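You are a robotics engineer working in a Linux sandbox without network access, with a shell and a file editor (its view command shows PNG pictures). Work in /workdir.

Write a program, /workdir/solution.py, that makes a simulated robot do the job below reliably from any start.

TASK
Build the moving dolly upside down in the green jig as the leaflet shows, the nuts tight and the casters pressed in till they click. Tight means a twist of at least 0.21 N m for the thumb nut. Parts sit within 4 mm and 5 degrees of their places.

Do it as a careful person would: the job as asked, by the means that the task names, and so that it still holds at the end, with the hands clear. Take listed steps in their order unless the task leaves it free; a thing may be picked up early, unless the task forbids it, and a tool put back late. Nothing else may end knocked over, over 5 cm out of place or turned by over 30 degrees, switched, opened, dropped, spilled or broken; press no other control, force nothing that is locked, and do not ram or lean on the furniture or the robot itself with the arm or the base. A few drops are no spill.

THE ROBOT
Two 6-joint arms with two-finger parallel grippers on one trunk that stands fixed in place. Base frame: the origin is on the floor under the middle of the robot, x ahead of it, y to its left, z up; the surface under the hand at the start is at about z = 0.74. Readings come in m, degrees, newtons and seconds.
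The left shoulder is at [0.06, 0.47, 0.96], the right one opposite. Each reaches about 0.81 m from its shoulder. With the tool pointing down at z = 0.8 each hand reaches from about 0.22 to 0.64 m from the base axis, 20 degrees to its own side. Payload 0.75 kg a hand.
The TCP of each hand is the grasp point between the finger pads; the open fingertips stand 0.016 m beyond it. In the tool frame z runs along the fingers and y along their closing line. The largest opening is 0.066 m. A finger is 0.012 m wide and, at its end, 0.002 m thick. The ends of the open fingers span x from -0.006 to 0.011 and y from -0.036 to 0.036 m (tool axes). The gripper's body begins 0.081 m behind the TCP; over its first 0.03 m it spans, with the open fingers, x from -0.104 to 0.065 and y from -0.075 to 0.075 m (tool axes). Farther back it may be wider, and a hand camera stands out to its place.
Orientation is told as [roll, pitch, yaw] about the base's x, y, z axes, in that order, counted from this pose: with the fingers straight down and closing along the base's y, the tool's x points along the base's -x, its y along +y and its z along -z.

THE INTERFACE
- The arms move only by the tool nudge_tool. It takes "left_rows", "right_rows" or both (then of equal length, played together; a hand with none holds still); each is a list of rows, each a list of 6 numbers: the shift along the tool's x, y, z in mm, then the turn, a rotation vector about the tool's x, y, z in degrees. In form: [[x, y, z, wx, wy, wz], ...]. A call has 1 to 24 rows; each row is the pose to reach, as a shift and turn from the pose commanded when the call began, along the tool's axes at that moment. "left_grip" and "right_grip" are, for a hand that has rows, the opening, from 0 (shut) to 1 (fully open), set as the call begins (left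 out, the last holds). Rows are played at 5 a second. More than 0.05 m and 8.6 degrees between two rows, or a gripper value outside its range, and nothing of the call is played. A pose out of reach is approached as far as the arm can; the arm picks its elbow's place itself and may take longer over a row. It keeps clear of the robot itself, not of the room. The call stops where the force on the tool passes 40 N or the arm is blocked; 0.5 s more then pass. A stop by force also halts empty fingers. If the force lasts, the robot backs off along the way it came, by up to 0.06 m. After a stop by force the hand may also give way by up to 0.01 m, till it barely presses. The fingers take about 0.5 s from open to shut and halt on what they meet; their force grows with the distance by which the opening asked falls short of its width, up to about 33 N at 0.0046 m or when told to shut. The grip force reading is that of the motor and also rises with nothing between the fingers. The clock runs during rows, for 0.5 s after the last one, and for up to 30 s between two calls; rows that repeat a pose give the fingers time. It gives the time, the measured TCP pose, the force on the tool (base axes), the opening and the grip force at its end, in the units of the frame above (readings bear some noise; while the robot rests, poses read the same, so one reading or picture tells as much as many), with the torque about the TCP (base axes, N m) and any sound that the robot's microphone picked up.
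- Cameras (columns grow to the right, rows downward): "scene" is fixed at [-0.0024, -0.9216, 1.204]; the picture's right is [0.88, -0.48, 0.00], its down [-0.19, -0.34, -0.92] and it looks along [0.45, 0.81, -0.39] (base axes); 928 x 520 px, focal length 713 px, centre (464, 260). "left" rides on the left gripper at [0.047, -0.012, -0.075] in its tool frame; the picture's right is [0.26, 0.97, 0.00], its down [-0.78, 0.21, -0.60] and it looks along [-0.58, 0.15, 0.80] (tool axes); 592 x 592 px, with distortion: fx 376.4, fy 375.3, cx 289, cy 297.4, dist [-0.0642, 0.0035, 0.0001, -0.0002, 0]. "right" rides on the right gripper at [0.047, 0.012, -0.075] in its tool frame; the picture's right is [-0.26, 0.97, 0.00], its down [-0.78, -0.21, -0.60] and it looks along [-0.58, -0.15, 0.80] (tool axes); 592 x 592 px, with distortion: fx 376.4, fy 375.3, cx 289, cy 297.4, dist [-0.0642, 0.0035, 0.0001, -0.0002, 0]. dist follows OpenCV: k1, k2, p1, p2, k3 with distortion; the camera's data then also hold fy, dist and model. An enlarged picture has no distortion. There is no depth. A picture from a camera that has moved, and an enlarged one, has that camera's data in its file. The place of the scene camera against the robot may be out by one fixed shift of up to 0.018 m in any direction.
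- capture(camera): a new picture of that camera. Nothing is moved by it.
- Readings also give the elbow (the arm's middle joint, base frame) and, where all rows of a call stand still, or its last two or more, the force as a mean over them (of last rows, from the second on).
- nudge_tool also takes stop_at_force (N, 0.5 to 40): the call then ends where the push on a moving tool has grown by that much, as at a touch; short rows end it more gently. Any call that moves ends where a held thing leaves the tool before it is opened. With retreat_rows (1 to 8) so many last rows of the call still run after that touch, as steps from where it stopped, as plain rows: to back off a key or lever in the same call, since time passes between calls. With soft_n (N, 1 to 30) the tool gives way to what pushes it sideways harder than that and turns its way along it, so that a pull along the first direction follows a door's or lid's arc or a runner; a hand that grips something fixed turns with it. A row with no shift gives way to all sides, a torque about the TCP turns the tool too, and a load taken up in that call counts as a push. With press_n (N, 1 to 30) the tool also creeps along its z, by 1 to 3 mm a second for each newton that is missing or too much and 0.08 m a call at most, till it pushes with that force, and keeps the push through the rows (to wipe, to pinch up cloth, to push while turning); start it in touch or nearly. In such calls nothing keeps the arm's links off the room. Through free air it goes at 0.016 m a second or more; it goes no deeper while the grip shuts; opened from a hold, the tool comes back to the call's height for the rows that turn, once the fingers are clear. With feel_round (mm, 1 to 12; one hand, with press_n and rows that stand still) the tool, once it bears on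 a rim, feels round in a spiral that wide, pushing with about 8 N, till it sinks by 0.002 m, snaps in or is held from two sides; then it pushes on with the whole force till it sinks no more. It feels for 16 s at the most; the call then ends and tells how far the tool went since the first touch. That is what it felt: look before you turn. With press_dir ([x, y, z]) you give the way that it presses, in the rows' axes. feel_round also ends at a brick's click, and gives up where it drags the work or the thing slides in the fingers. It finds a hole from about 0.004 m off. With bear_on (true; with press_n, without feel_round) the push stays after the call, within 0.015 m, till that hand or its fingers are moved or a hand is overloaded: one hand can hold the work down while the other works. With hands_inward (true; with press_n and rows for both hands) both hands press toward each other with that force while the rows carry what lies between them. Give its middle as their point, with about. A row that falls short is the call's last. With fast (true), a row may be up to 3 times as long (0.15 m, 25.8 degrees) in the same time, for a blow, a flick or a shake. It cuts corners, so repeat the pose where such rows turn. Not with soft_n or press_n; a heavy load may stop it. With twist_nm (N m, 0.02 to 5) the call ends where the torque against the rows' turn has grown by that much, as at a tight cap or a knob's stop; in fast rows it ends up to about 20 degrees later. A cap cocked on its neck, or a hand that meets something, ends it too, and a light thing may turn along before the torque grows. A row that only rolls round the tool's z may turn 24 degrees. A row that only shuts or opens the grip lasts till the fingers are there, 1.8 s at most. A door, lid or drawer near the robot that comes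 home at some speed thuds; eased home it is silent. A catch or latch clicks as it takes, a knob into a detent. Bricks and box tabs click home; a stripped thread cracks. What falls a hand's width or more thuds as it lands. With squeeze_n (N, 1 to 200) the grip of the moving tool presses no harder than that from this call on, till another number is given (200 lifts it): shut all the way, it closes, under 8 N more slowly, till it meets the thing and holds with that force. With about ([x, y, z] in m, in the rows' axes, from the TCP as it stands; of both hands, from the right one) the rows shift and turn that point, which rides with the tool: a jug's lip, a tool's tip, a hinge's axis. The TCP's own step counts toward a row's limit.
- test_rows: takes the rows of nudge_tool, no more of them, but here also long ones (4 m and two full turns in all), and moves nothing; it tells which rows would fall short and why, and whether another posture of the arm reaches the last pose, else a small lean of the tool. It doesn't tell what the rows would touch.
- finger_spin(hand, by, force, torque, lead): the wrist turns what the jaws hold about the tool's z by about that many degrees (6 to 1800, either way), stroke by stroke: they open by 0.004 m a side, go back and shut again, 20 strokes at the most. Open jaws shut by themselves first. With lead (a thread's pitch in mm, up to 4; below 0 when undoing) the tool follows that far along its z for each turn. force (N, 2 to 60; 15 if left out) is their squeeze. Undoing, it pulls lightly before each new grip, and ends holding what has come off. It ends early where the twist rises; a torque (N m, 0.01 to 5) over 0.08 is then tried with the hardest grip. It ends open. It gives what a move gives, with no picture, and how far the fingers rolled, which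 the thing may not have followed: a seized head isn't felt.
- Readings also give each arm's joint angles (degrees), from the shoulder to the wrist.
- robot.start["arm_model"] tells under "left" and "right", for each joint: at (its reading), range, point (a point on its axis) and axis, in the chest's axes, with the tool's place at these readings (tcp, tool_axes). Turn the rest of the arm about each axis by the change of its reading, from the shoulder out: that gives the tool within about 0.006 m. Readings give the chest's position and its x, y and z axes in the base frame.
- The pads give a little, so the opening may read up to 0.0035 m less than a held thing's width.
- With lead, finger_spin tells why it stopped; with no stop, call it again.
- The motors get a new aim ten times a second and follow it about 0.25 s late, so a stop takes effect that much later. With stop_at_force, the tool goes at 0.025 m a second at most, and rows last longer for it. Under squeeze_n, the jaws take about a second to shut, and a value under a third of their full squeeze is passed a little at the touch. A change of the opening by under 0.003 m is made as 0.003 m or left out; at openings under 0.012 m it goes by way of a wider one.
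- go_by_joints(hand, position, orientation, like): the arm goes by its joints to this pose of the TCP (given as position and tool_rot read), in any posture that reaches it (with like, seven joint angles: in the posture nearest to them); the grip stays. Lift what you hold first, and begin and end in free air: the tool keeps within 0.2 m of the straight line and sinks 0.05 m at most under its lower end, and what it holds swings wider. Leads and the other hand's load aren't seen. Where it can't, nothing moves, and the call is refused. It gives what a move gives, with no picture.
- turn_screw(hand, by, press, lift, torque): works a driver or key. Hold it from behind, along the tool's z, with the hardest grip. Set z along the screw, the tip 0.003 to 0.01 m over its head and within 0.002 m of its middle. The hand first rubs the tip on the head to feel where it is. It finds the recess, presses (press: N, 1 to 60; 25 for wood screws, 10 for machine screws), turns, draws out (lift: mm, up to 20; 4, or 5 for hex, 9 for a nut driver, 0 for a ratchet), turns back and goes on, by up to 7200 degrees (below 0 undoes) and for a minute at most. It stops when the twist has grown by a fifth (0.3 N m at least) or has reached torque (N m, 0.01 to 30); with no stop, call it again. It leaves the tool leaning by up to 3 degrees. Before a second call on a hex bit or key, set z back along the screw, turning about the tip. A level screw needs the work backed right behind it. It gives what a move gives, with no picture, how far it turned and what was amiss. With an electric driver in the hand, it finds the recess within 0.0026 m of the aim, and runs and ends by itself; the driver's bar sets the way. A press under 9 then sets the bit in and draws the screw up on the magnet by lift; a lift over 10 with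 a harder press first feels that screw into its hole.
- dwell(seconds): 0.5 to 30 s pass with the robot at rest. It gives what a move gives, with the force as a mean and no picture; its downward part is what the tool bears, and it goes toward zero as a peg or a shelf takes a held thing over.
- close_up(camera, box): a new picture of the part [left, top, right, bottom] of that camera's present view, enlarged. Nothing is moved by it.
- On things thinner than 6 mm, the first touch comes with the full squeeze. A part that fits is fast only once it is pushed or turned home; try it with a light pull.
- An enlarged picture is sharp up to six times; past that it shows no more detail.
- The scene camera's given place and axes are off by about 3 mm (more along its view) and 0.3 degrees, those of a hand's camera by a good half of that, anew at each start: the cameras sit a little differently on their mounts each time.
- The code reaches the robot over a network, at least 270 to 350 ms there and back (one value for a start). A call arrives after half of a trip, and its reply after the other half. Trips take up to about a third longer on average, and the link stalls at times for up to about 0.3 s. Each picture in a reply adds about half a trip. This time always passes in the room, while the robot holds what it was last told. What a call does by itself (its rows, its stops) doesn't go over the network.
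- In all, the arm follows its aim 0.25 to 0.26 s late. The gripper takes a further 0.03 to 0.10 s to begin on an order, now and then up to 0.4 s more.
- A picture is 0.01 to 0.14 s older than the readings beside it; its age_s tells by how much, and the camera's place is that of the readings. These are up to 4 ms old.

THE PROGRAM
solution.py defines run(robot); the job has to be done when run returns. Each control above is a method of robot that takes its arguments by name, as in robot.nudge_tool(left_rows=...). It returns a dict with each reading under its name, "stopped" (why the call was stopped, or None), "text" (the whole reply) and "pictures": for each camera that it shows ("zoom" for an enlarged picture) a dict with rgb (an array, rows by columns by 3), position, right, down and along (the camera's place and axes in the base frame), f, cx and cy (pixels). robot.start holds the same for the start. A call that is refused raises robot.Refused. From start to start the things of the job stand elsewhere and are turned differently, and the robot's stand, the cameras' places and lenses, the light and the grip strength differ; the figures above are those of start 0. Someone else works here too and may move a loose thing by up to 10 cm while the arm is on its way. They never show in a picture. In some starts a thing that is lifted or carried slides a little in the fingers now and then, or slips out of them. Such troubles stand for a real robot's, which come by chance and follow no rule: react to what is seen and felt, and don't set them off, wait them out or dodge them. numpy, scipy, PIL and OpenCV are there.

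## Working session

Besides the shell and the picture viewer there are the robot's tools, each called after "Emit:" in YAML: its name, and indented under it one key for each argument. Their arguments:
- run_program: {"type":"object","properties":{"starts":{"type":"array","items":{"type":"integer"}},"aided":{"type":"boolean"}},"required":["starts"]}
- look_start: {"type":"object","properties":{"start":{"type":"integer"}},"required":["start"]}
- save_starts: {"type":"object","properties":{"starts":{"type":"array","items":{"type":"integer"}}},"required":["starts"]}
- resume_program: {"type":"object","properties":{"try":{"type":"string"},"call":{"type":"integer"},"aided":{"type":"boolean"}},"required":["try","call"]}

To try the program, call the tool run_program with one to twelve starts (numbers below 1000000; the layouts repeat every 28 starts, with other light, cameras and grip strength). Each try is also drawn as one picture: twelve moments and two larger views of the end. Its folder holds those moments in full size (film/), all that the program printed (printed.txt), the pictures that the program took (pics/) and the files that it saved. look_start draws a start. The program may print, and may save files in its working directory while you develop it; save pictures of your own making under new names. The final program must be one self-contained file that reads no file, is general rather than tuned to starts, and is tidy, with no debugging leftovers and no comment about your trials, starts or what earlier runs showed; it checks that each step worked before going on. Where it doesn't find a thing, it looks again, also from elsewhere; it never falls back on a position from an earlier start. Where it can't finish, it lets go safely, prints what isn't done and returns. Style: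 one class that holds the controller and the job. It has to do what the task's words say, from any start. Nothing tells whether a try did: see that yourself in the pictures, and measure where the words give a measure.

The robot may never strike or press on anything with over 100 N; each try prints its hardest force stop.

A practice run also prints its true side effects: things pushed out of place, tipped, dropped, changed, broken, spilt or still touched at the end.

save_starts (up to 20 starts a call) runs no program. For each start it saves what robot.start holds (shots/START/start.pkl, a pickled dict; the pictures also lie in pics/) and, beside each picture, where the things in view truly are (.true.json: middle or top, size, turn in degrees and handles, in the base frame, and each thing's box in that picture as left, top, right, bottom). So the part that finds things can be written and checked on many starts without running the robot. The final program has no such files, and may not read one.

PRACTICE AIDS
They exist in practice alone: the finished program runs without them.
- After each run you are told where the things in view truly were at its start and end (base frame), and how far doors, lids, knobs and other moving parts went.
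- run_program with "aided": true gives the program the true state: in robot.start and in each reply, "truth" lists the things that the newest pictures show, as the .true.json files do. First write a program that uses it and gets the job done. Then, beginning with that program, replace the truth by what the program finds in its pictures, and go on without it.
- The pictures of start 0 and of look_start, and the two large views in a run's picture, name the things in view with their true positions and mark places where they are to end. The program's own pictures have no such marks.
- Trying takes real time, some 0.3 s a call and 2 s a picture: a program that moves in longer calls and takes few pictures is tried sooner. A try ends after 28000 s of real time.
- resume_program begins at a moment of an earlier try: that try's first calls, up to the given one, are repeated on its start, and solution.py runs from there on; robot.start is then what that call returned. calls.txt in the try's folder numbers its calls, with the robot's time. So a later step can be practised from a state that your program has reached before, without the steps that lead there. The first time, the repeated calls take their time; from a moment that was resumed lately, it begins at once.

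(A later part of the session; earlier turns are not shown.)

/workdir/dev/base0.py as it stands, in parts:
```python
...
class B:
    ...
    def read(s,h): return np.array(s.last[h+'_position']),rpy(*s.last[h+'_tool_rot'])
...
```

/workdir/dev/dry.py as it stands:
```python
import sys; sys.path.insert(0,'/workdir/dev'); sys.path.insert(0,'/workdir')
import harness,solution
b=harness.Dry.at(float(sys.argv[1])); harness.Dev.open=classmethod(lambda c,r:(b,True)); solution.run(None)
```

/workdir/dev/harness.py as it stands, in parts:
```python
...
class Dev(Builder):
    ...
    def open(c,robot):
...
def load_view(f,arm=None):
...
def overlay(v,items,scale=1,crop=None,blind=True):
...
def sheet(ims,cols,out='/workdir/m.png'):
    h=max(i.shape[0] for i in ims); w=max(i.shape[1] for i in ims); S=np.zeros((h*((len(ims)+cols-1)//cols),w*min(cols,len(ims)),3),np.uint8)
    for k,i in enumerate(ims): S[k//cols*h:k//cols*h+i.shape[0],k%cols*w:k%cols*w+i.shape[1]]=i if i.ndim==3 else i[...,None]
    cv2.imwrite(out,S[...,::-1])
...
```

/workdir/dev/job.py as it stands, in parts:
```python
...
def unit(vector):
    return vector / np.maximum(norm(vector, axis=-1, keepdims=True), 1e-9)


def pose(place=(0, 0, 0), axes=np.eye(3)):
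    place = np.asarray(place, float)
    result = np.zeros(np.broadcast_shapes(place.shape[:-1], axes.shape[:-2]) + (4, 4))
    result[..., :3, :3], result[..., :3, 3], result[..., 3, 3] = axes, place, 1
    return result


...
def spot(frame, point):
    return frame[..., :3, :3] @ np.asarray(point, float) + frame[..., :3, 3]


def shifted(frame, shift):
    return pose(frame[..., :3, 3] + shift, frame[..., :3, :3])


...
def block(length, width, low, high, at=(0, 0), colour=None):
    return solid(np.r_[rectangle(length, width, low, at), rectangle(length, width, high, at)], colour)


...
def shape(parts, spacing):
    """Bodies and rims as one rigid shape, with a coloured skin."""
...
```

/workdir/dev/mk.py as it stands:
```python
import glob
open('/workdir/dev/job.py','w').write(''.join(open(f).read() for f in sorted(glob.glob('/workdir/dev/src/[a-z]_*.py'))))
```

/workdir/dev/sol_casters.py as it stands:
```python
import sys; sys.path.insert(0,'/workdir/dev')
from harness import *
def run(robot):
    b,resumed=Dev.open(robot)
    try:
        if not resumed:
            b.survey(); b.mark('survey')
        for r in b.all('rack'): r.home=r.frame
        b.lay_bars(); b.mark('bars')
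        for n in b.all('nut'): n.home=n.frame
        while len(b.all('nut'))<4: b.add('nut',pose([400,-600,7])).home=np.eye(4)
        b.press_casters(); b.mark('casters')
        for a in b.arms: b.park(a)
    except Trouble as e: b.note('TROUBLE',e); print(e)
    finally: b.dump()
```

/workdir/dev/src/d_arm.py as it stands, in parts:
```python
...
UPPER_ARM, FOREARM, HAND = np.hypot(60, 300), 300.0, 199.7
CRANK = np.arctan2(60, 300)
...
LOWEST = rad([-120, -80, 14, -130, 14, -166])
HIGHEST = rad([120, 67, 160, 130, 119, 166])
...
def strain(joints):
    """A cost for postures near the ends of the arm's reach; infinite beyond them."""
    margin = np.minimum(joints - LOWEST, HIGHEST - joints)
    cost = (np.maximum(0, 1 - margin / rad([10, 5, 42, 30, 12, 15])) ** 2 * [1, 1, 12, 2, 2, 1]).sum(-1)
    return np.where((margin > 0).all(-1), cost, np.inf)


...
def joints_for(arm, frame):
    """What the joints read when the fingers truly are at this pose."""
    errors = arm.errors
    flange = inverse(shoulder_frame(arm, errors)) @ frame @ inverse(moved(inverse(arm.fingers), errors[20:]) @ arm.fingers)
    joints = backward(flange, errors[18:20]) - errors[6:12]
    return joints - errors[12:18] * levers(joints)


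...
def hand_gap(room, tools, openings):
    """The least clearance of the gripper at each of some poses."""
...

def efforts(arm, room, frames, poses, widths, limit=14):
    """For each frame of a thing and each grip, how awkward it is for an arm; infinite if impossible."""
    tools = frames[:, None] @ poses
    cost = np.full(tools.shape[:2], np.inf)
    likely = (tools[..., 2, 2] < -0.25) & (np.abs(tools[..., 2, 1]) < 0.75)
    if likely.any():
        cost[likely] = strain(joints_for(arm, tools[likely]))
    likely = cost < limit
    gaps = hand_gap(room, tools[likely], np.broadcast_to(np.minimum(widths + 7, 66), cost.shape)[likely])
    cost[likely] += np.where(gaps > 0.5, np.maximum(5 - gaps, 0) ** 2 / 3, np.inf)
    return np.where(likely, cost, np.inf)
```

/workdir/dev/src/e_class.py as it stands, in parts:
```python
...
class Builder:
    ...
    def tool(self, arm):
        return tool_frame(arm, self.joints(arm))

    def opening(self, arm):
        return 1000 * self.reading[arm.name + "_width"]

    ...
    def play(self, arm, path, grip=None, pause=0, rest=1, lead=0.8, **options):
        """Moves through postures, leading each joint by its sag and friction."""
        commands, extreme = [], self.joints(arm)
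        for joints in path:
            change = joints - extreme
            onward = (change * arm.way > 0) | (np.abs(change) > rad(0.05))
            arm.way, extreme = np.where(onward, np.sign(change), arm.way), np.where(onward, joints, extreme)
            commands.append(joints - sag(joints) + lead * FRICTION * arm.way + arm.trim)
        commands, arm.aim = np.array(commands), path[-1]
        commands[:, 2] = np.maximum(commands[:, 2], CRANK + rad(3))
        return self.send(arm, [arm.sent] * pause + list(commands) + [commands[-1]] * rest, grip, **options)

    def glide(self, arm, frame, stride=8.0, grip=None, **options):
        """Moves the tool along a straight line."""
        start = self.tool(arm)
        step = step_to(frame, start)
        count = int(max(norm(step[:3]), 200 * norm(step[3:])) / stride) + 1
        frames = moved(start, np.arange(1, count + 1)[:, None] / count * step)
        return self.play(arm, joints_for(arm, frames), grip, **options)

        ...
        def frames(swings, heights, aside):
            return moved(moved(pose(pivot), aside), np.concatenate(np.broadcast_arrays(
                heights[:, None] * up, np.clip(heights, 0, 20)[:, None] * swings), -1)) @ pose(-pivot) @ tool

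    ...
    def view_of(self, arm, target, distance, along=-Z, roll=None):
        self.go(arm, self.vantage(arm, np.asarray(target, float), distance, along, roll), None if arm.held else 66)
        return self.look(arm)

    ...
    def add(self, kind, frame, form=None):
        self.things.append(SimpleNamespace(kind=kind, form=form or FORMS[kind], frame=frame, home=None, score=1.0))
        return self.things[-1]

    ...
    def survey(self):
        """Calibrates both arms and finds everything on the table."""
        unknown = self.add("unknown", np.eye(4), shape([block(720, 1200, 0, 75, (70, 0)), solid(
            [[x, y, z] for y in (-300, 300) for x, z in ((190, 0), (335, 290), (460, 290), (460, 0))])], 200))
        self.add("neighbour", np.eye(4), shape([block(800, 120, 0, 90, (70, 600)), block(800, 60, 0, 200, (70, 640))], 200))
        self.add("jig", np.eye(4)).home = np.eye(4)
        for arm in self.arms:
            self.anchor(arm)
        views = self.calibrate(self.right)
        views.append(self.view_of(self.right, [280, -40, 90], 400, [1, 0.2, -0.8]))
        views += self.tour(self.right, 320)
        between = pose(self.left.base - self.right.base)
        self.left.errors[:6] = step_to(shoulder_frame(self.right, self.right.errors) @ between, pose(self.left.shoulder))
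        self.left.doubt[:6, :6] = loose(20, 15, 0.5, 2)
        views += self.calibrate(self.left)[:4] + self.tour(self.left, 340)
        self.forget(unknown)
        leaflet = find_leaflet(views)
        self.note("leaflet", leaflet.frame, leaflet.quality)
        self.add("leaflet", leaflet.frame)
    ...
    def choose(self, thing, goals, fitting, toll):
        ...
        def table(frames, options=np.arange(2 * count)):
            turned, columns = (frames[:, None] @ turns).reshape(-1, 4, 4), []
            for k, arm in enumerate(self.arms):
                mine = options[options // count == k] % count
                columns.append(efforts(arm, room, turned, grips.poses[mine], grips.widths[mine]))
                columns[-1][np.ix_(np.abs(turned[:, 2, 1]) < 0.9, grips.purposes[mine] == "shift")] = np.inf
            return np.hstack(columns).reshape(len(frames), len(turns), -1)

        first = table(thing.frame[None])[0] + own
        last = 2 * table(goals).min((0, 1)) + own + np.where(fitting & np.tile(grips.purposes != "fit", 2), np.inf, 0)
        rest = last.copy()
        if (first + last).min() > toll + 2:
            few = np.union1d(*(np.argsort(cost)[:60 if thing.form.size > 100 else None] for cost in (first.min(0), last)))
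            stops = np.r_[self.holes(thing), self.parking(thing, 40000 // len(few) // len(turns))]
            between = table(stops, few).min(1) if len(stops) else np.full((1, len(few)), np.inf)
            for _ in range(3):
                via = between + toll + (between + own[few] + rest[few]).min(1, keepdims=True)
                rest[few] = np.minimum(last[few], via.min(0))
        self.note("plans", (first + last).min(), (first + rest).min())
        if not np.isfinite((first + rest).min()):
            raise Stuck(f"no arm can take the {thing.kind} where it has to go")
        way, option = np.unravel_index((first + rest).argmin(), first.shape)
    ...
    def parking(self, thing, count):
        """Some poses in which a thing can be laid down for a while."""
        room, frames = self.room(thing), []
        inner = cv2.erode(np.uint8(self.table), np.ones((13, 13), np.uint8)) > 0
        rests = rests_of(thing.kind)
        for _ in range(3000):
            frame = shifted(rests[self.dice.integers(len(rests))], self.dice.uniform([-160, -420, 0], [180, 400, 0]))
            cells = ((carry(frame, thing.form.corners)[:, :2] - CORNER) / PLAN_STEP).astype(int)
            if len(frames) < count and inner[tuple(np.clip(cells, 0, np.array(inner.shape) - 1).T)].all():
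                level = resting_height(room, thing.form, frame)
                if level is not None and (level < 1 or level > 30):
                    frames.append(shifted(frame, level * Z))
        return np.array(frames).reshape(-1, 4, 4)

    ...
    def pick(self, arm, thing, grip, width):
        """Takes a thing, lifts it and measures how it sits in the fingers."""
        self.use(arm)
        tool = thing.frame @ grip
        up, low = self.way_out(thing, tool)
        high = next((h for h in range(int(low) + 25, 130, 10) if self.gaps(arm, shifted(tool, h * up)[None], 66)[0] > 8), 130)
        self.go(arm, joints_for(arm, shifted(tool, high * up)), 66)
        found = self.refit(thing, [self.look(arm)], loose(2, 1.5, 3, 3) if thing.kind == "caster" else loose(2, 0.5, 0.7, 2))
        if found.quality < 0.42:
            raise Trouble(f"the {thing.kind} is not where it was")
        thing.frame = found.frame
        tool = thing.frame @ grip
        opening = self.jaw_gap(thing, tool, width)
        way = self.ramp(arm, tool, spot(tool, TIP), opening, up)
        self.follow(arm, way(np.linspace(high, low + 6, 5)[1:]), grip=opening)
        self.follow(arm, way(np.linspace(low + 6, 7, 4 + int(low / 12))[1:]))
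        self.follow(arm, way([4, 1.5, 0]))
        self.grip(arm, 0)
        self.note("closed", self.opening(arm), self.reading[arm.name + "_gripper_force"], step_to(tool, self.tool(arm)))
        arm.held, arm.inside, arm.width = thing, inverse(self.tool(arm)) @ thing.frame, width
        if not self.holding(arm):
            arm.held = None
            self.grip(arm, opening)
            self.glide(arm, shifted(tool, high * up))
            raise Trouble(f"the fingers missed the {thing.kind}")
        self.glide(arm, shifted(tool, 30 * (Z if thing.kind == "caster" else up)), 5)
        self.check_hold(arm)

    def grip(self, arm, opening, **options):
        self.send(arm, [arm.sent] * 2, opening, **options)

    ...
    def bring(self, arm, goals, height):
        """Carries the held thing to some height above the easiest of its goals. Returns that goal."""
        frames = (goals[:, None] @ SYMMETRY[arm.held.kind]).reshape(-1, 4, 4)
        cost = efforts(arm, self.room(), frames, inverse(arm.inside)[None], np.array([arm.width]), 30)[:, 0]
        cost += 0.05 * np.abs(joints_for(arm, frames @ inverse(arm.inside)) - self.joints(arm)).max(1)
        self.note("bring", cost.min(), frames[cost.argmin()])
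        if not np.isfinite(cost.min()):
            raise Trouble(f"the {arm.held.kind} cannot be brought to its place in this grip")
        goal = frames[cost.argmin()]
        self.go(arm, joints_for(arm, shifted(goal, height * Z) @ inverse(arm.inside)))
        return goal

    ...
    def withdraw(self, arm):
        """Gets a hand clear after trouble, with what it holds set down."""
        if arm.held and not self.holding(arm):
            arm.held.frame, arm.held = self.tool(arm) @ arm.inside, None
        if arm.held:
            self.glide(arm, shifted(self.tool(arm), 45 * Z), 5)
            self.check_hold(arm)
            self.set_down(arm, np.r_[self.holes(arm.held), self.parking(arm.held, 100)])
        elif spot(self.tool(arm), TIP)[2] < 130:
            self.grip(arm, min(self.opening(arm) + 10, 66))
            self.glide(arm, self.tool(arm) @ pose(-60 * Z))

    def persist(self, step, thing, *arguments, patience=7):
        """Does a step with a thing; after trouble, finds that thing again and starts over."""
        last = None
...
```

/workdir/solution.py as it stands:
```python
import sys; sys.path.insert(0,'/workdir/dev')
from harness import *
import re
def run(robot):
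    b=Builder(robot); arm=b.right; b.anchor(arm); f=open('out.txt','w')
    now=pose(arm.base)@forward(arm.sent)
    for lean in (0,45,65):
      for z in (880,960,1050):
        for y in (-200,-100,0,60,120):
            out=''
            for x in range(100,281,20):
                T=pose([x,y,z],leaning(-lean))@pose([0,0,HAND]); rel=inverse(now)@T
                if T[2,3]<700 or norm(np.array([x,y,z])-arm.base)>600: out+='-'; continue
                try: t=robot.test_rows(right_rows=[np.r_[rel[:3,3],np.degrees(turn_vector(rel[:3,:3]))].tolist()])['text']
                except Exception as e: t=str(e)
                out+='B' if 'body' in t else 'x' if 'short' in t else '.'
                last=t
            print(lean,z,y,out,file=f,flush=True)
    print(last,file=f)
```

Emit:
run_program:
  starts: [1]

```text
start 1: the program ran to its end; ended at 110 s after 343 calls; force stops 0; side effects: none; picture: runs/028_start1/film.png
truly, at the start (base frame, m): middle slat middle [0.625, -0.126, 0.759], turned -3.0 degrees; carpeted rail middle [0.379, -0.32, 0.767], turned -90.0 degrees; long board middle [0.495, 0.145, 0.749], turned 1.0 degrees; carpeted rail middle [0.514, 0.36, 0.767], turned 51.0 degrees; long board middle [0.473, 0.223, 0.749], turned 2.0 degrees; washer middle [0.36, -0.493, 0.757], turned -90.0 degrees; washer middle [0.42, -0.493, 0.757], turned -90.0 degrees; washer middle [0.48, -0.493, 0.757], turned -90.0 degrees; washer middle [0.524, -0.495, 0.753], turned -90.0 degrees; thumb nut middle [0.63, -0.283, 0.747], turned -17.0 degrees; caster middle [0.545, -0.293, 0.755], turned -92.0 degrees; thumb nut middle [0.429, -0.443, 0.747], turned 120.0 degrees; caster middle [0.284, -0.465, 0.755], turned -34.0 degrees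; thumb nut middle [0.62, -0.494, 0.747], turned 113.0 degrees; caster middle [0.622, -0.389, 0.755], turned -4.0 degrees; thumb nut middle [0.533, -0.454, 0.747], turned 163.0 degrees
truly, at the end (base frame, m): middle slat middle [0.625, -0.126, 0.759], turned -3.0 degrees; carpeted rail middle [0.379, -0.32, 0.767], turned -90.0 degrees; long board middle [0.495, 0.145, 0.749], turned 1.0 degrees; carpeted rail middle [0.514, 0.36, 0.767], turned 51.0 degrees; long board middle [0.473, 0.223, 0.749], turned 2.0 degrees; washer middle [0.36, -0.493, 0.757], turned -90.0 degrees; washer middle [0.42, -0.493, 0.757], turned -90.0 degrees; washer middle [0.48, -0.493, 0.757], turned -90.0 degrees; washer middle [0.524, -0.495, 0.753], turned -90.0 degrees; thumb nut middle [0.63, -0.283, 0.747], turned -17.0 degrees; caster middle [0.545, -0.293, 0.755], turned -92.0 degrees; thumb nut middle [0.429, -0.443, 0.747], turned 120.0 degrees; caster middle [0.284, -0.465, 0.755], turned -34.0 degrees; thumb nut middle [0.62, -0.494, 0.747], turned 113.0 degrees; caster middle [0.622, -0.389, 0.755], turned -4.0 degrees; thumb nut middle [0.533, -0.454, 0.747], turned 163.0 degrees
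```

```bash
cd /workdir; cat runs/028_start1/out.txt | paste - - - - - | cut -c1-200
```

```text
0 880 -200 ----------	0 880 -100 ----------	0 880 0 ----------	0 880 60 ----------	0 880 120 ----------
0 960 -200 BBBBBBB...	0 960 -100 BBBBBBB...	0 960 0 BBBBBBB...	0 960 60 BBBBBBBxxx	0 960 120 BBBB------
0 1050 -200 BBBBB.....	0 1050 -100 BBBBB.....	0 1050 0 BBBBB..xxx	0 1050 60 BBBBBxxxxx	0 1050 120 BB--------
45 880 -200 BBBB......	45 880 -100 BBBBB.....	45 880 0 BBBBB.....	45 880 60 BBBB......	45 880 120 BB--------
45 960 -200 BBB.......	45 960 -100 BBB.......	45 960 0 BBB.......	45 960 60 BBB...xxxx	45 960 120 BBB.------
45 1050 -200 ..........	45 1050 -100 ..........	45 1050 0 .....xxxxx	45 1050 60 ....xxxxxx	45 1050 120 ..--------
65 880 -200 BBBB......	65 880 -100 BBBB......	65 880 0 BBBB......	65 880 60 BBBB......	65 880 120 Bx--------
65 960 -200 ..........	65 960 -100 ..........	65 960 0 ..........	65 960 60 ......xxxx	65 960 120 ....------
65 1050 -200 ..........	65 1050 -100 ..........	65 1050 0 .....xxxxx	65 1050 60 ....xxxxxx	65 1050 120 ..--------
every row is in reach				
```

```bash
cd /workdir; cp dev/sol_casters.py solution.py; cat > dev/ed.py <<'E'
class Ed:
    def __init__(s,f): s.p='/workdir/dev/src/'+f; s.s=open(s.p).read()
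    def rep(s,a,b,n=1):
        assert s.s.count(a)==n,(a,s.s.count(a)); s.s=s.s.replace(a,b); return s
    def between(s,a,b,new):
        i=s.s.index(a); j=s.s.index(b,i) if b else len(s.s); s.s=s.s[:i]+new+s.s[j:]; return s
    def save(s):
        open(s.p,'w').write(s.s); import subprocess; subprocess.run(['python3','/workdir/dev/mk.py'])
E
cd dev; python3 - <<'E'
from ed import Ed
e=Ed('d_arm.py')
e.between('def efforts(',None,'''def efforts(arm, room, frames, poses, widths, lenient=False):
    """For each frame of a thing and each grip, how awkward it is for an arm; infinite if impossible."""
    tools = frames[:, None] @ poses
    cost, limit = np.full(tools.shape[:2], np.inf), 14 + 16 * lenient
    slant = np.degrees(np.arccos(np.clip(-tools[..., 2, 2], -1, 1)))
    wrist = spot(tools, (-HAND - 60) * Z) - arm.shoulder - arm.errors[:3]
    likely = (slant < 68 + 10 * lenient) & (np.abs(tools[..., 2, 1]) < 0.75 + 0.1 * lenient)
    likely &= (wrist[..., 0] > 150) | (wrist[..., 2] > 0) | lenient
    if likely.any():
        cost[likely] = strain(joints_for(arm, tools[likely])) + np.maximum(slant[likely] - 50, 0) / 5
    likely = cost < limit
    gaps = hand_gap(room, tools[likely], np.broadcast_to(np.minimum(widths + 7, 66), cost.shape)[likely])
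    cost[likely] += np.where(gaps > 0.5 - 2.5 * lenient, np.maximum(5 - gaps, 0) ** 2 / 3, np.inf)
    return np.where(likely, cost, np.inf)


''').save()
e=Ed('e_class.py')
e.rep("np.array([arm.width]), 30)","np.array([arm.width]), True)")
e.rep('''        views.append(self.view_of(self.right, [280, -40, 90], 400, [1, 0.2, -0.8]))
''','''        self.add("pedestal", pose(self.right.shoulder + self.right.errors[:3]), shape([block(220, 2000, -300, -35)], 200))
        views.append(self.view_of(self.right, [280, -40, 90], 400, [1, 0.2, -0.8]))
''')
e.rep('''            self.grip(arm, min(self.opening(arm) + 10, 66))
            self.glide(arm, self.tool(arm) @ pose(-60 * Z))
''','''            self.grip(arm, min(self.opening(arm) + 10, 66))
            exits = shifted(self.tool(arm), 60 * unit(np.outer([0.2, 1, 3, 9], Z) - self.tool(arm)[:3, 2]))
            free = np.isfinite(strain(joints_for(arm, exits))) * np.minimum(self.gaps(arm, exits, 66), 8)
            self.glide(arm, exits[free.argmax()])
''').save()
E
cd ..; sed -i "s|        for r in b.all('rack'): r.home=r.frame|        for r in b.all('rack'): r.home=r.frame\n        if not b.all('pedestal'): b.add('pedestal', pose(b.right.shoulder + b.right.errors[:3]), shape([block(220, 2000, -300, -35)], 200))|" solution.py; python3 dev/dry.py 410.4 2>&1 | cut -c1-170
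```

```text
  0 c1 MARK bars
  0 c3 plans inf 15.31
  0 c3 fetch caster right <1.0 14.0 3.0 | 90.0 -84.8 0.0> 35.00 <-0.5 -213.4 16.5 | 93.5 0.0 75.0>
  31 c5 plans inf 12.31
  31 c5 fetch caster right <2.1 17.8 9.6 | 172.7 -44.8 -84.8> 35.00 <-77.6 141.3 59.7 | 0.0 0.0 -165.0>
  72 c5 plans 2.00 2.00
  72 c5 fetch caster left <-1.4 0.0 32.4 | 180.0 30.0 180.0> 27.00 <78.3 142.8 50.4 | 0.0 0.0 -90.0>
  116 c5 DONE caster
  116 c8 plans inf 11.15
  116 c8 fetch caster right <2.5 15.1 12.3 | -172.7 44.8 95.2> 35.00 <-78.1 -142.7 59.3 | 0.0 0.0 -120.0>
  160 c8 plans 1.37 1.37
  160 c8 fetch caster right <12.3 0.0 31.0 | 180.0 -20.0 180.0> 27.00 <-77.6 141.3 51.7 | 0.0 0.0 -90.0>
  203 c8 DONE caster
  203 c10 plans inf 13.77
  203 c10 fetch caster right <-6.6 10.2 -13.2 | -180.0 -87.0 -57.0> 9.20 <113.5 -221.8 16.5 | 93.5 0.0 -15.0>
  241 c12 plans inf 8.11
  241 c12 fetch caster right <2.4 14.6 11.6 | -171.6 51.7 96.6> 35.00 <-78.1 -142.7 59.3 | 0.0 0.0 -120.0>
  280 c13 plans 0.09 0.09
  280 c13 fetch caster right <7.0 0.0 33.0 | 180.0 0.0 180.0> 27.00 <79.1 -141.2 52.1 | 0.0 0.0 -90.0>
  322 c13 DONE caster
  322 c15 plans inf 13.43
  322 c15 fetch caster right <6.6 10.2 -13.2 | 180.0 -87.0 -123.0> 9.20 <10.8 -220.4 16.5 | 93.5 0.0 -15.0>
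  352 c16 plans inf 8.11
  352 c16 fetch caster right <2.4 14.6 11.6 | -171.6 51.7 96.6> 35.00 <-78.1 -142.7 59.3 | 0.0 0.0 -120.0>
  394 c17 plans 0.09 0.09
  394 c17 fetch caster right <7.0 0.0 33.0 | 180.0 0.0 180.0> 27.00 <-78.1 -142.7 51.3 | 0.0 0.0 -90.0>
  435 c17 DONE caster
  435 c17 MARK casters
```

Emit:
resume_program:
  try: "022_start1"
  call: 202

```text
start 1: the program ran to its end; ended at 494 s after 42 calls; force stops 0; side effects: none; picture: runs/029_start1/film.png
truly, at the start (base frame, m): middle slat middle [0.625, -0.126, 0.759], turned -3.0 degrees; carpeted rail middle [0.379, -0.32, 0.767], turned -90.0 degrees; long board middle [0.495, 0.145, 0.749], turned 1.0 degrees; carpeted rail middle [0.514, 0.36, 0.767], turned 51.0 degrees; long board middle [0.473, 0.223, 0.749], turned 2.0 degrees; washer middle [0.36, -0.493, 0.757], turned -90.0 degrees; washer middle [0.42, -0.493, 0.757], turned -90.0 degrees; washer middle [0.48, -0.493, 0.757], turned -90.0 degrees; washer middle [0.524, -0.495, 0.753], turned -90.0 degrees; thumb nut middle [0.63, -0.283, 0.747], turned -17.0 degrees; caster middle [0.545, -0.293, 0.755], turned -92.0 degrees; thumb nut middle [0.429, -0.443, 0.747], turned 120.0 degrees; caster middle [0.284, -0.465, 0.755], turned -34.0 degrees; thumb nut middle [0.62, -0.494, 0.747], turned 113.0 degrees; caster middle [0.622, -0.389, 0.755], turned -4.0 degrees; thumb nut middle [0.533, -0.454, 0.747], turned 163.0 degrees
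truly, at the end (base frame, m): middle slat middle [0.445, -0.078, 0.771], turned -90.0 degrees; carpeted rail middle [0.445, -0.178, 0.779], turned -90.0 degrees; long board middle [0.524, -0.077, 0.783], turned -90.0 degrees; carpeted rail middle [0.446, 0.022, 0.779], turned -90.0 degrees; long board middle [0.368, -0.079, 0.783], turned 90.0 degrees; washer middle [0.36, -0.493, 0.757], turned -90.0 degrees; washer middle [0.42, -0.493, 0.757], turned -90.0 degrees; washer middle [0.48, -0.493, 0.757], turned -90.0 degrees; washer middle [0.524, -0.495, 0.753], turned -90.0 degrees; thumb nut middle [0.63, -0.283, 0.747], turned -17.0 degrees; caster middle [0.462, -0.291, 0.755], turned 74.0 degrees; thumb nut middle [0.429, -0.443, 0.747], turned 120.0 degrees; caster middle [0.284, -0.465, 0.755], turned -34.0 degrees; thumb nut middle [0.62, -0.494, 0.747], turned 113.0 degrees; caster middle [0.622, -0.389, 0.755], turned -4.0 degrees; thumb nut middle [0.533, -0.454, 0.747], turned 163.0 degrees
the right arm was stopped: out of reach
```

```bash
cd /workdir; W=170 dev/lg 029_start1 | grep -vE 'follow|bring|plans' | head -150
```

```text
202 410s resumed /workdir/ck/410.4_0.25_-0.50.pkl 1.44
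202 410s MARK bars call 202
202 410s fetch caster right <1.0 14.0 3.0 | 90.0 -84.8 0.0> 35.00 <-0.5 -213.4 16.5 | 93.5 0.0 75.0>
204 416s refit caster 0.62 358 <116.1 -211.7 17.4 | 92.8 0.5 -91.2> [-0.0 0.8 2.2 | 1.07 -0.37 0.74]
208 424s closed 34.10 32.60 [-0.2 -0.1 -0.4 | -0.19 -0.17 0.10]
210 426s held caster 33.80 0.53 425 <114.9 -212.1 40.9 | 91.6 -0.1 -91.8> [0.3 0.9 -0.8 | -0.22 0.61 -0.22]
213 435s held caster 33.80 0.55 426 <-1.4 -213.4 46.2 | 93.9 0.1 74.8> [0.1 -0.1 0.2 | 0.30 0.12 -0.02]
218 443s near caster 0.64 <0.3 -213.0 16.4 | 92.4 0.4 74.8>
218 443s fetch caster right <2.1 17.8 9.6 | 172.7 -44.8 -84.8> 35.00 <-77.6 141.3 59.7 | 0.0 0.0 -165.0>
219 448s   >> nudge_tool right hand out of reach, approached as far as the arm can: row 11 (row 11: joint 2 at its end (1 is at the shoulder); short by 0.01 m and 3.0 deg
220 449s TROUBLE the right arm was stopped: out of reach
222 453s   >> nudge_tool right hand out of reach, approached as far as the arm can: row 8 (row 8: joint 5 at its end (1 is at the shoulder); short by 0.006 m and 0.0 degr
223 454s TROUBLE the right arm was stopped: out of reach
229 467s near caster 0.64 <0.1 -212.7 17.3 | 92.9 0.2 74.9>
229 467s fetch caster right <2.1 17.8 9.6 | 172.7 -44.8 -84.8> 35.00 <-77.6 141.3 59.7 | 0.0 0.0 -165.0>
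231 479s   >> nudge_tool right hand out of reach, approached as far as the arm can: row 12 (row 12: joint 2, 5 at its end (1 is at the shoulder); short by 0.014 m and 4.0
232 480s TROUBLE the right arm was stopped: out of reach
234 482s   >> nudge_tool right hand out of reach, approached as far as the arm can: row 1 (row 1: joint 2, 5 at its end (1 is at the shoulder); short by 0.006 m and 2.0 d
235 483s TROUBLE the right arm was stopped: out of reach
237 486s   >> nudge_tool right hand out of reach, approached as far as the arm can: row 1 (row 1: joint 2, 5 at its end (1 is at the shoulder); short by 0.005 m and 2.0 d
238 487s TROUBLE the right arm was stopped: out of reach
240 489s   >> nudge_tool right hand out of reach, approached as far as the arm can: row 2 (row 2: joint 2, 5 at its end (1 is at the shoulder); short by 0.005 m and 3.0 d
241 490s TROUBLE the right arm was stopped: out of reach
243 493s   >> nudge_tool right hand out of reach, approached as far as the arm can: row 2 (row 2: joint 2, 5 at its end (1 is at the shoulder); short by 0.006 m and 3.0 d
244 494s TROUBLE the right arm was stopped: out of reach
244 494s TROUBLE the right arm was stopped: out of reach
```

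```bash
cd /workdir/dev; python3 - <<'E'
from ed import Ed
e=Ed('d_arm.py')
e.between('def efforts(',None,'''def efforts(arm, room, frames, poses, widths, axial=False, lenient=False):
    """For each frame of a thing and each grip, how awkward it is for an arm; infinite if impossible.

    The hand must also be able to rise from there and, if axial, to draw back along its fingers.
    """
    tools = frames[:, None] @ poses
    slant = np.degrees(np.arccos(np.clip(-tools[..., 2, 2], -1, 1)))
    wrist = spot(tools, (-HAND - 60) * Z) - arm.shoulder - arm.errors[:3]
    likely = (slant < 68 + 10 * lenient) & (np.abs(tools[..., 2, 1]) < 0.75 + 0.1 * lenient)
    likely &= (wrist[..., 0] > 150) | (wrist[..., 2] > 0) | lenient
    cost, limit = np.where(likely, np.maximum(slant - 50, 0) / 5, np.inf), 14 + 16 * lenient
    exits = [] if lenient else [shifted(tools, 45 * Z)] + [tools @ pose(-70 * Z)] * axial
    for weight, there in zip((1, 0.2, 0.2), [tools] + exits):
        if (cost < limit).any():
            cost[cost < limit] += weight * strain(joints_for(arm, there[cost < limit]))
    likely = cost < limit
    gaps = hand_gap(room, tools[likely], np.broadcast_to(np.minimum(widths + 7, 66), cost.shape)[likely])
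    cost[likely] += np.where(gaps > 0.5 - 2.5 * lenient, np.maximum(5 - gaps, 0) ** 2 / 3, np.inf)
    return np.where(likely, cost, np.inf)


''').save()
e=Ed('e_class.py')
e.rep("np.array([arm.width]), True)","np.array([arm.width]), lenient=True)")
e.rep("grips.poses[mine], grips.widths[mine]))","grips.poses[mine], grips.widths[mine], thing.kind == \"caster\"))")
e.rep('''        high = next((h for h in range(int(low) + 25, 130, 10) if self.gaps(arm, shifted(tool, h * up)[None], 66)[0] > 8), 130)
''','''        heights = low + np.arange(10, 110, 5)
        hovers = shifted(tool, heights[:, None] * up)
        cost = np.abs(heights - low - 25) / 10 + strain(joints_for(arm, hovers)) / 3 + 3 * np.maximum(8 - self.gaps(arm, hovers, 66), 0)
        high = heights[cost.argmin()]
''')
e.rep('''        commands, arm.aim = np.array(commands), path[-1]
        commands[:, 2] = np.maximum(commands[:, 2], CRANK + rad(3))
''','''        commands, arm.aim = np.clip(commands, LOWEST, HIGHEST + rad(2)), path[-1]
''')
e.save()
E
cd ..;  python3 dev/dry.py 410.4 2>&1 | cut -c1-170 | grep -v plans
```

```text
  0 c1 MARK bars
  0 c2 fetch caster right <1.0 14.0 3.0 | 90.0 -84.8 0.0> 35.00 <-84.8 -255.8 16.5 | 93.5 0.0 75.0>
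  31 c4 fetch caster right <2.4 14.6 11.6 | -171.6 51.7 96.6> 35.00 <-78.1 -142.7 59.3 | 0.0 0.0 -105.0>
  71 c5 fetch caster right <1.3 0.0 33.1 | 180.0 20.0 180.0> 27.00 <-77.6 141.3 59.7 | 0.0 0.0 15.0>
  113 c5 fetch caster left <-1.4 0.0 32.4 | 180.0 30.0 180.0> 27.00 <78.3 142.8 50.4 | 0.0 0.0 -90.0>
  158 c6 DONE caster
  158 c7 fetch caster right <2.5 15.1 12.3 | -172.7 44.8 95.2> 35.00 <-78.1 -142.7 59.3 | 0.0 0.0 -120.0>
  202 c7 fetch caster right <12.3 0.0 31.0 | 180.0 -20.0 180.0> 27.00 <-77.6 141.3 51.7 | 0.0 0.0 -90.0>
  245 c7 DONE caster
  245 c8 TROUBLE no arm can take the caster where it has to go
  245 c10 fetch caster right <-6.6 10.2 -13.2 | -180.0 -87.0 -57.0> 9.20 <-33.2 -217.5 16.5 | 93.5 0.0 60.0>
  284 c11 fetch caster right <2.1 17.8 9.6 | 172.7 -44.8 -84.8> 35.00 <-78.1 -142.7 59.3 | 0.0 0.0 -120.0>
  328 c11 fetch caster right <7.0 0.0 33.0 | 180.0 0.0 180.0> 27.00 <79.1 -141.2 52.1 | 0.0 0.0 -90.0>
  364 c11 DONE caster
  364 c12 fetch caster right <3.8 11.5 -11.6 | 0.0 72.0 -108.0> 9.20 <-83.8 -262.5 16.5 | 93.5 0.0 75.0>
  393 c13 fetch caster right <2.4 14.6 11.6 | -171.6 51.7 96.6> 35.00 <-78.1 -142.7 59.3 | 0.0 0.0 -120.0>
  429 c14 fetch caster right <7.0 0.0 33.0 | 180.0 0.0 180.0> 27.00 <-78.1 -142.7 51.3 | 0.0 0.0 -90.0>
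  471 c14 DONE caster
  471 c14 MARK casters
```

```bash
cd /workdir; sed -i 's|40000 // len(few)|120000 // len(few)|; s|for _ in range(3000):|for _ in range(5000):|' dev/src/e_class.py; python3 dev/mk.py; python3 dev/dry.py 410.4 2>&1 | cut -c1-170 | grep -v plans
```

```text
  0 c1 MARK bars
  0 c3 fetch caster right <1.0 14.0 3.0 | 90.0 -84.8 0.0> 35.00 <84.1 -227.1 16.5 | 93.5 0.0 -105.0>
  26 c5 fetch caster right <2.1 17.8 9.6 | 172.7 -44.8 -84.8> 35.00 <-77.6 141.3 59.7 | 0.0 0.0 -165.0>
  61 c6 fetch caster left <-1.4 0.0 32.4 | 180.0 30.0 180.0> 27.00 <78.3 142.8 50.4 | 0.0 0.0 -90.0>
  106 c6 DONE caster
  106 c8 fetch caster right <2.5 15.1 12.3 | -172.7 44.8 95.2> 35.00 <-78.1 -142.7 59.3 | 0.0 0.0 -120.0>
  150 c8 fetch caster right <12.3 0.0 31.0 | 180.0 -20.0 180.0> 27.00 <-77.6 141.3 51.7 | 0.0 0.0 -90.0>
  192 c8 DONE caster
  192 c10 fetch caster right <-6.6 10.2 -13.2 | -180.0 -87.0 -57.0> 9.20 <-33.2 -217.5 16.5 | 93.5 0.0 60.0>
  231 c13 fetch caster right <2.1 17.8 9.6 | 172.7 -44.8 -84.8> 35.00 <-78.1 -142.7 59.3 | 0.0 0.0 -120.0>
  275 c13 fetch caster right <7.0 0.0 33.0 | 180.0 0.0 180.0> 27.00 <79.1 -141.2 52.1 | 0.0 0.0 -90.0>
  312 c13 DONE caster
  312 c15 fetch caster right <0.3 10.4 -2.1 | 10.3 -59.6 81.1> 35.00 <71.7 -257.9 16.5 | 93.5 0.0 -120.0>
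  342 c17 fetch caster right <2.1 17.8 9.6 | 172.7 -44.8 -84.8> 35.00 <-78.1 -142.7 59.3 | 0.0 0.0 -120.0>
  378 c17 fetch caster right <7.0 0.0 33.0 | 180.0 0.0 180.0> 27.00 <-78.1 -142.7 51.3 | 0.0 0.0 -90.0>
  415 c17 DONE caster
  415 c17 MARK casters
```

Emit:
resume_program:
  try: "022_start1"
  call: 202

```text
start 1: the program ran to its end; ended at 1044 s after 239 calls; force stops 0; side effects: none; picture: runs/030_start1/film.png
truly, at the start (base frame, m): middle slat middle [0.625, -0.126, 0.759], turned -3.0 degrees; carpeted rail middle [0.379, -0.32, 0.767], turned -90.0 degrees; long board middle [0.495, 0.145, 0.749], turned 1.0 degrees; carpeted rail middle [0.514, 0.36, 0.767], turned 51.0 degrees; long board middle [0.473, 0.223, 0.749], turned 2.0 degrees; washer middle [0.36, -0.493, 0.757], turned -90.0 degrees; washer middle [0.42, -0.493, 0.757], turned -90.0 degrees; washer middle [0.48, -0.493, 0.757], turned -90.0 degrees; washer middle [0.524, -0.495, 0.753], turned -90.0 degrees; thumb nut middle [0.63, -0.283, 0.747], turned -17.0 degrees; caster middle [0.545, -0.293, 0.755], turned -92.0 degrees; thumb nut middle [0.429, -0.443, 0.747], turned 120.0 degrees; caster middle [0.284, -0.465, 0.755], turned -34.0 degrees; thumb nut middle [0.62, -0.494, 0.747], turned 113.0 degrees; caster middle [0.622, -0.389, 0.755], turned -4.0 degrees; thumb nut middle [0.533, -0.454, 0.747], turned 163.0 degrees
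truly, at the end (base frame, m): middle slat middle [0.445, -0.077, 0.771], turned -90.0 degrees; carpeted rail middle [0.446, -0.177, 0.779], turned -90.0 degrees; long board middle [0.523, -0.076, 0.783], turned -89.0 degrees; carpeted rail middle [0.444, 0.023, 0.779], turned -90.0 degrees; long board middle [0.367, -0.076, 0.783], turned 91.0 degrees; washer middle [0.36, -0.493, 0.757], turned -90.0 degrees; washer middle [0.42, -0.493, 0.757], turned -90.0 degrees; washer middle [0.48, -0.493, 0.757], turned -90.0 degrees; washer middle [0.524, -0.495, 0.753], turned -90.0 degrees; thumb nut middle [0.63, -0.283, 0.747], turned -17.0 degrees; caster middle [0.364, 0.07, 0.809], turned 92.0 degrees; thumb nut middle [0.429, -0.443, 0.747], turned 120.0 degrees; caster middle [0.284, -0.465, 0.755], turned -34.0 degrees; thumb nut middle [0.62, -0.494, 0.747], turned 113.0 degrees; caster middle [0.282, 0.036, 0.757], turned 116.0 degrees; thumb nut middle [0.533, -0.454, 0.747], turned 163.0 degrees
no arm can take the caster where it has to go
```

```bash
cd /workdir; W=170 dev/lg 030_start1 | grep -vE 'follow|bring|plans' | head -150
```

```text
202 410s resumed /workdir/ck/410.4_0.25_-0.50.pkl 1.44
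202 410s MARK bars call 202
202 410s fetch caster right <1.0 14.0 3.0 | 90.0 -84.8 0.0> 35.00 <84.1 -227.1 16.5 | 93.5 0.0 -105.0>
204 418s refit caster 0.60 361 <115.9 -211.7 16.8 | 92.7 0.5 -91.3> [-0.2 0.8 1.5 | 1.08 -0.27 0.67]
208 426s closed 33.80 32.60 [-2.2 -0.9 -0.8 | -0.03 0.25 0.13]
210 428s held caster 33.80 0.54 423 <113.3 -211.2 40.2 | 91.8 0.6 -92.2> [2.1 1.7 -0.0 | 0.18 -0.30 -0.96]
212 431s held caster 33.80 0.55 419 <82.6 -227.8 43.9 | 93.3 -0.3 -104.8> [-0.0 0.0 -0.0 | -0.21 -0.17 0.06]
217 439s near caster 0.60 <85.3 -226.3 16.6 | 92.8 0.7 -104.7>
217 439s fetch caster right <2.1 17.8 9.6 | 172.7 -44.8 -84.8> 35.00 <-77.6 141.3 59.7 | 0.0 0.0 -165.0>
219 446s refit caster 0.52 276 <86.2 -227.0 15.9 | 92.6 1.3 -105.1> [0.9 -0.8 -0.7 | 0.64 0.05 -0.44]
223 454s closed 33.50 32.70 [-0.3 -0.3 -0.7 | -0.02 -0.07 0.10]
225 457s held caster 33.50 0.40 420 <85.7 -226.4 41.5 | 92.5 -0.1 -105.1> [0.6 0.7 0.2 | -1.18 0.01 -0.13]
228 465s held caster 33.50 0.44 431 <-76.6 140.3 88.4 | 0.4 -0.3 -165.1> [-0.1 -0.2 -0.1 | -0.31 0.22 -0.12]
228 465s offset 0.70 166 [1.6 -1.4 0.4 | -0.14 -0.02 -0.00]
232 471s held caster 33.50 0.43 433 <-75.7 139.9 62.8 | 0.3 -0.1 -164.5> [-0.2 0.0 -0.1 | -0.08 0.26 0.23]
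232 471s over [0.3 -0.1 2.7 | -0.16 0.02 0.50]
236 477s near caster 0.11 <-78.9 152.2 53.9 | -12.8 -0.7 -167.0>
243 495s near caster 0.16 <-73.5 137.4 54.9 | 9.1 -0.2 -154.0>
243 495s locate caster 0.23 <-48.1 116.7 14.2 | -29.4 50.5 138.8>
243 495s locate caster 0.27 <-86.0 87.8 16.0 | -44.9 43.5 50.9>
250 515s near caster 0.10 <-73.9 136.7 50.4 | 10.8 -7.0 -145.4>
250 515s locate caster 0.30 <-45.3 109.9 26.2 | -105.3 4.9 86.2>
250 515s locate caster 0.30 <-45.3 109.9 26.2 | -105.3 4.9 86.2>
276 567s locate caster 0.62 <173.9 -295.3 15.7 | 92.5 0.3 -4.4>
276 567s fetch caster right <2.1 17.8 9.6 | 172.7 -44.8 -84.8> 35.00 <-77.6 141.3 59.7 | 0.0 0.0 -165.0>
279 581s refit caster 0.56 211 <174.1 -294.6 16.5 | 93.2 0.0 -3.9> [0.2 0.8 0.8 | 0.69 -0.30 0.46]
283 589s closed 33.50 33.50 [-0.3 1.1 -1.4 | -0.13 0.17 0.09]
285 591s held caster 33.50 0.43 434 <172.0 -293.1 38.0 | 92.9 0.4 -4.6> [-0.0 -0.6 0.4 | -0.16 -0.29 -0.60]
288 601s held caster 33.50 0.44 428 <-63.1 131.2 88.3 | 0.4 -0.3 -166.5> [-0.2 0.1 -0.0 | 0.13 0.31 -0.10]
288 601s offset 0.47 216 [-0.3 0.5 0.4 | -0.08 -0.04 0.29]
292 607s held caster 33.50 0.25 428 <-61.2 135.4 69.1 | -1.7 -0.6 -167.7> [-0.3 -0.1 0.3 | 1.08 1.48 -1.59]
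292 607s TROUBLE the caster has slipped
301 629s near caster 0.08 <-66.4 142.2 64.3 | 7.4 19.9 164.1>
301 629s locate caster 0.19 <-75.5 114.4 16.7 | 13.7 52.6 120.1>
301 629s locate caster 0.19 <-75.5 114.4 16.7 | 13.7 52.6 120.1>
307 647s near caster 0.07 <-65.3 143.5 61.6 | 6.8 21.4 164.3>
307 647s locate caster 0.37 <-170.3 101.4 7.5 | 18.5 39.3 108.4>
307 647s locate caster 0.40 <-165.9 95.5 19.9 | -129.8 -65.6 52.4>
333 705s locate caster 0.47 <293.4 -277.4 17.4 | 94.1 -1.4 -26.9>
333 705s locate caster 0.47 <293.4 -277.4 17.4 | 94.1 -1.4 -26.9>
341 740s near caster 0.55 <285.4 -277.3 17.2 | 92.6 0.0 -16.4>
341 740s TROUBLE no arm can take the caster where it has to go
341 740s TROUBLE no arm can take the caster where it has to go
351 771s near caster 0.65 <286.1 -277.2 16.6 | 92.7 1.0 -16.3>
351 771s TROUBLE no arm can take the caster where it has to go
361 799s near caster 0.58 <285.4 -277.3 18.0 | 93.0 -0.1 -16.3>
361 799s TROUBLE no arm can take the caster where it has to go
361 799s TROUBLE no arm can take the caster where it has to go
361 799s TROUBLE no arm can take the caster where it has to go
371 831s near caster 0.59 <285.2 -277.3 17.9 | 92.8 0.2 -16.1>
371 831s TROUBLE no arm can take the caster where it has to go
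381 858s near caster 0.62 <285.4 -277.3 17.9 | 92.5 -0.3 -16.3>
381 858s TROUBLE no arm can take the caster where it has to go
381 858s TROUBLE no arm can take the caster where it has to go
381 858s TROUBLE no arm can take the caster where it has to go
391 891s near caster 0.57 <285.5 -277.0 17.4 | 93.1 0.0 -16.3>
391 891s TROUBLE no arm can take the caster where it has to go
401 919s near caster 0.56 <285.6 -277.1 17.2 | 93.1 0.4 -16.2>
401 919s TROUBLE no arm can take the caster where it has to go
401 919s TROUBLE no arm can take the caster where it has to go
401 919s TROUBLE no arm can take the caster where it has to go
411 952s near caster 0.56 <285.4 -277.3 17.5 | 92.8 0.3 -16.2>
411 952s TROUBLE no arm can take the caster where it has to go
421 980s near caster 0.56 <285.4 -277.0 19.0 | 93.4 0.1 -16.0>
421 980s TROUBLE no arm can take the caster where it has to go
421 980s TROUBLE no arm can take the caster where it has to go
421 980s TROUBLE no arm can take the caster where it has to go
431 1014s near caster 0.56 <285.3 -277.0 17.5 | 92.7 -0.1 -16.4>
431 1014s TROUBLE no arm can take the caster where it has to go
441 1043s near caster 0.55 <285.5 -277.1 17.3 | 93.1 0.7 -16.1>
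441 1043s TROUBLE no arm can take the caster where it has to go
441 1043s TROUBLE no arm can take the caster where it has to go
441 1043s TROUBLE no arm can take the caster where it has to go
```

```bash
cd /workdir; cat > dev/vs.py <<'E'
"""vs.py RUN n n n ... : sheet of views"""
import sys; sys.path.insert(0,'/workdir/dev')
from harness import *
run=sys.argv[1]; sheet([overlay(load_view(f'/workdir/runs/{run}/v{int(n):04d}.pkl'),[],0.6,blind=False) for n in sys.argv[2:]],4)
E
ls runs/030_start1 | grep ^v0 | head -24 | tr '\n' ' '; python3 dev/vs.py 030_start1 219 225 228 232 236 238 240 243
```

```text
v0204.pkl v0210.pkl v0212.pkl v0217.pkl v0219.pkl v0225.pkl v0228.pkl v0232.pkl v0236.pkl v0239.pkl v0241.pkl v0243.pkl v0246.pkl v0248.pkl v0250.pkl v0253.pkl v0255.pkl v0257.pkl v0259.pkl v0261.pkl v0263.pkl v0265.pkl v0268.pkl v0270.pkl Traceback (most recent call last):
  File "/workdir/dev/vs.py", line 4, in <module>
    run=sys.argv[1]; sheet([overlay(load_view(f'/workdir/runs/{run}/v{int(n):04d}.pkl'),[],0.6,blind=False) for n in sys.argv[2:]],4)
                                    ~~~~~~~~~^^^^^^^^^^^^^^^^^^^^^^^^^^^^^^^^^^^^^^^^^^
  File "/workdir/dev/harness.py", line 51, in load_view
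    d=pickle.load(open(f,'rb')); rgb=cv2.imdecode(d['jpg'],1)
                  ~~~~^^^^^^^^
FileNotFoundError: [Errno 2] No such file or directory: '/workdir/runs/030_start1/v0238.pkl'
```

```bash
cd /workdir; python3 dev/vs.py 030_start1 219 225 228 232 236 239 241 243
```

```text
(no output)
```

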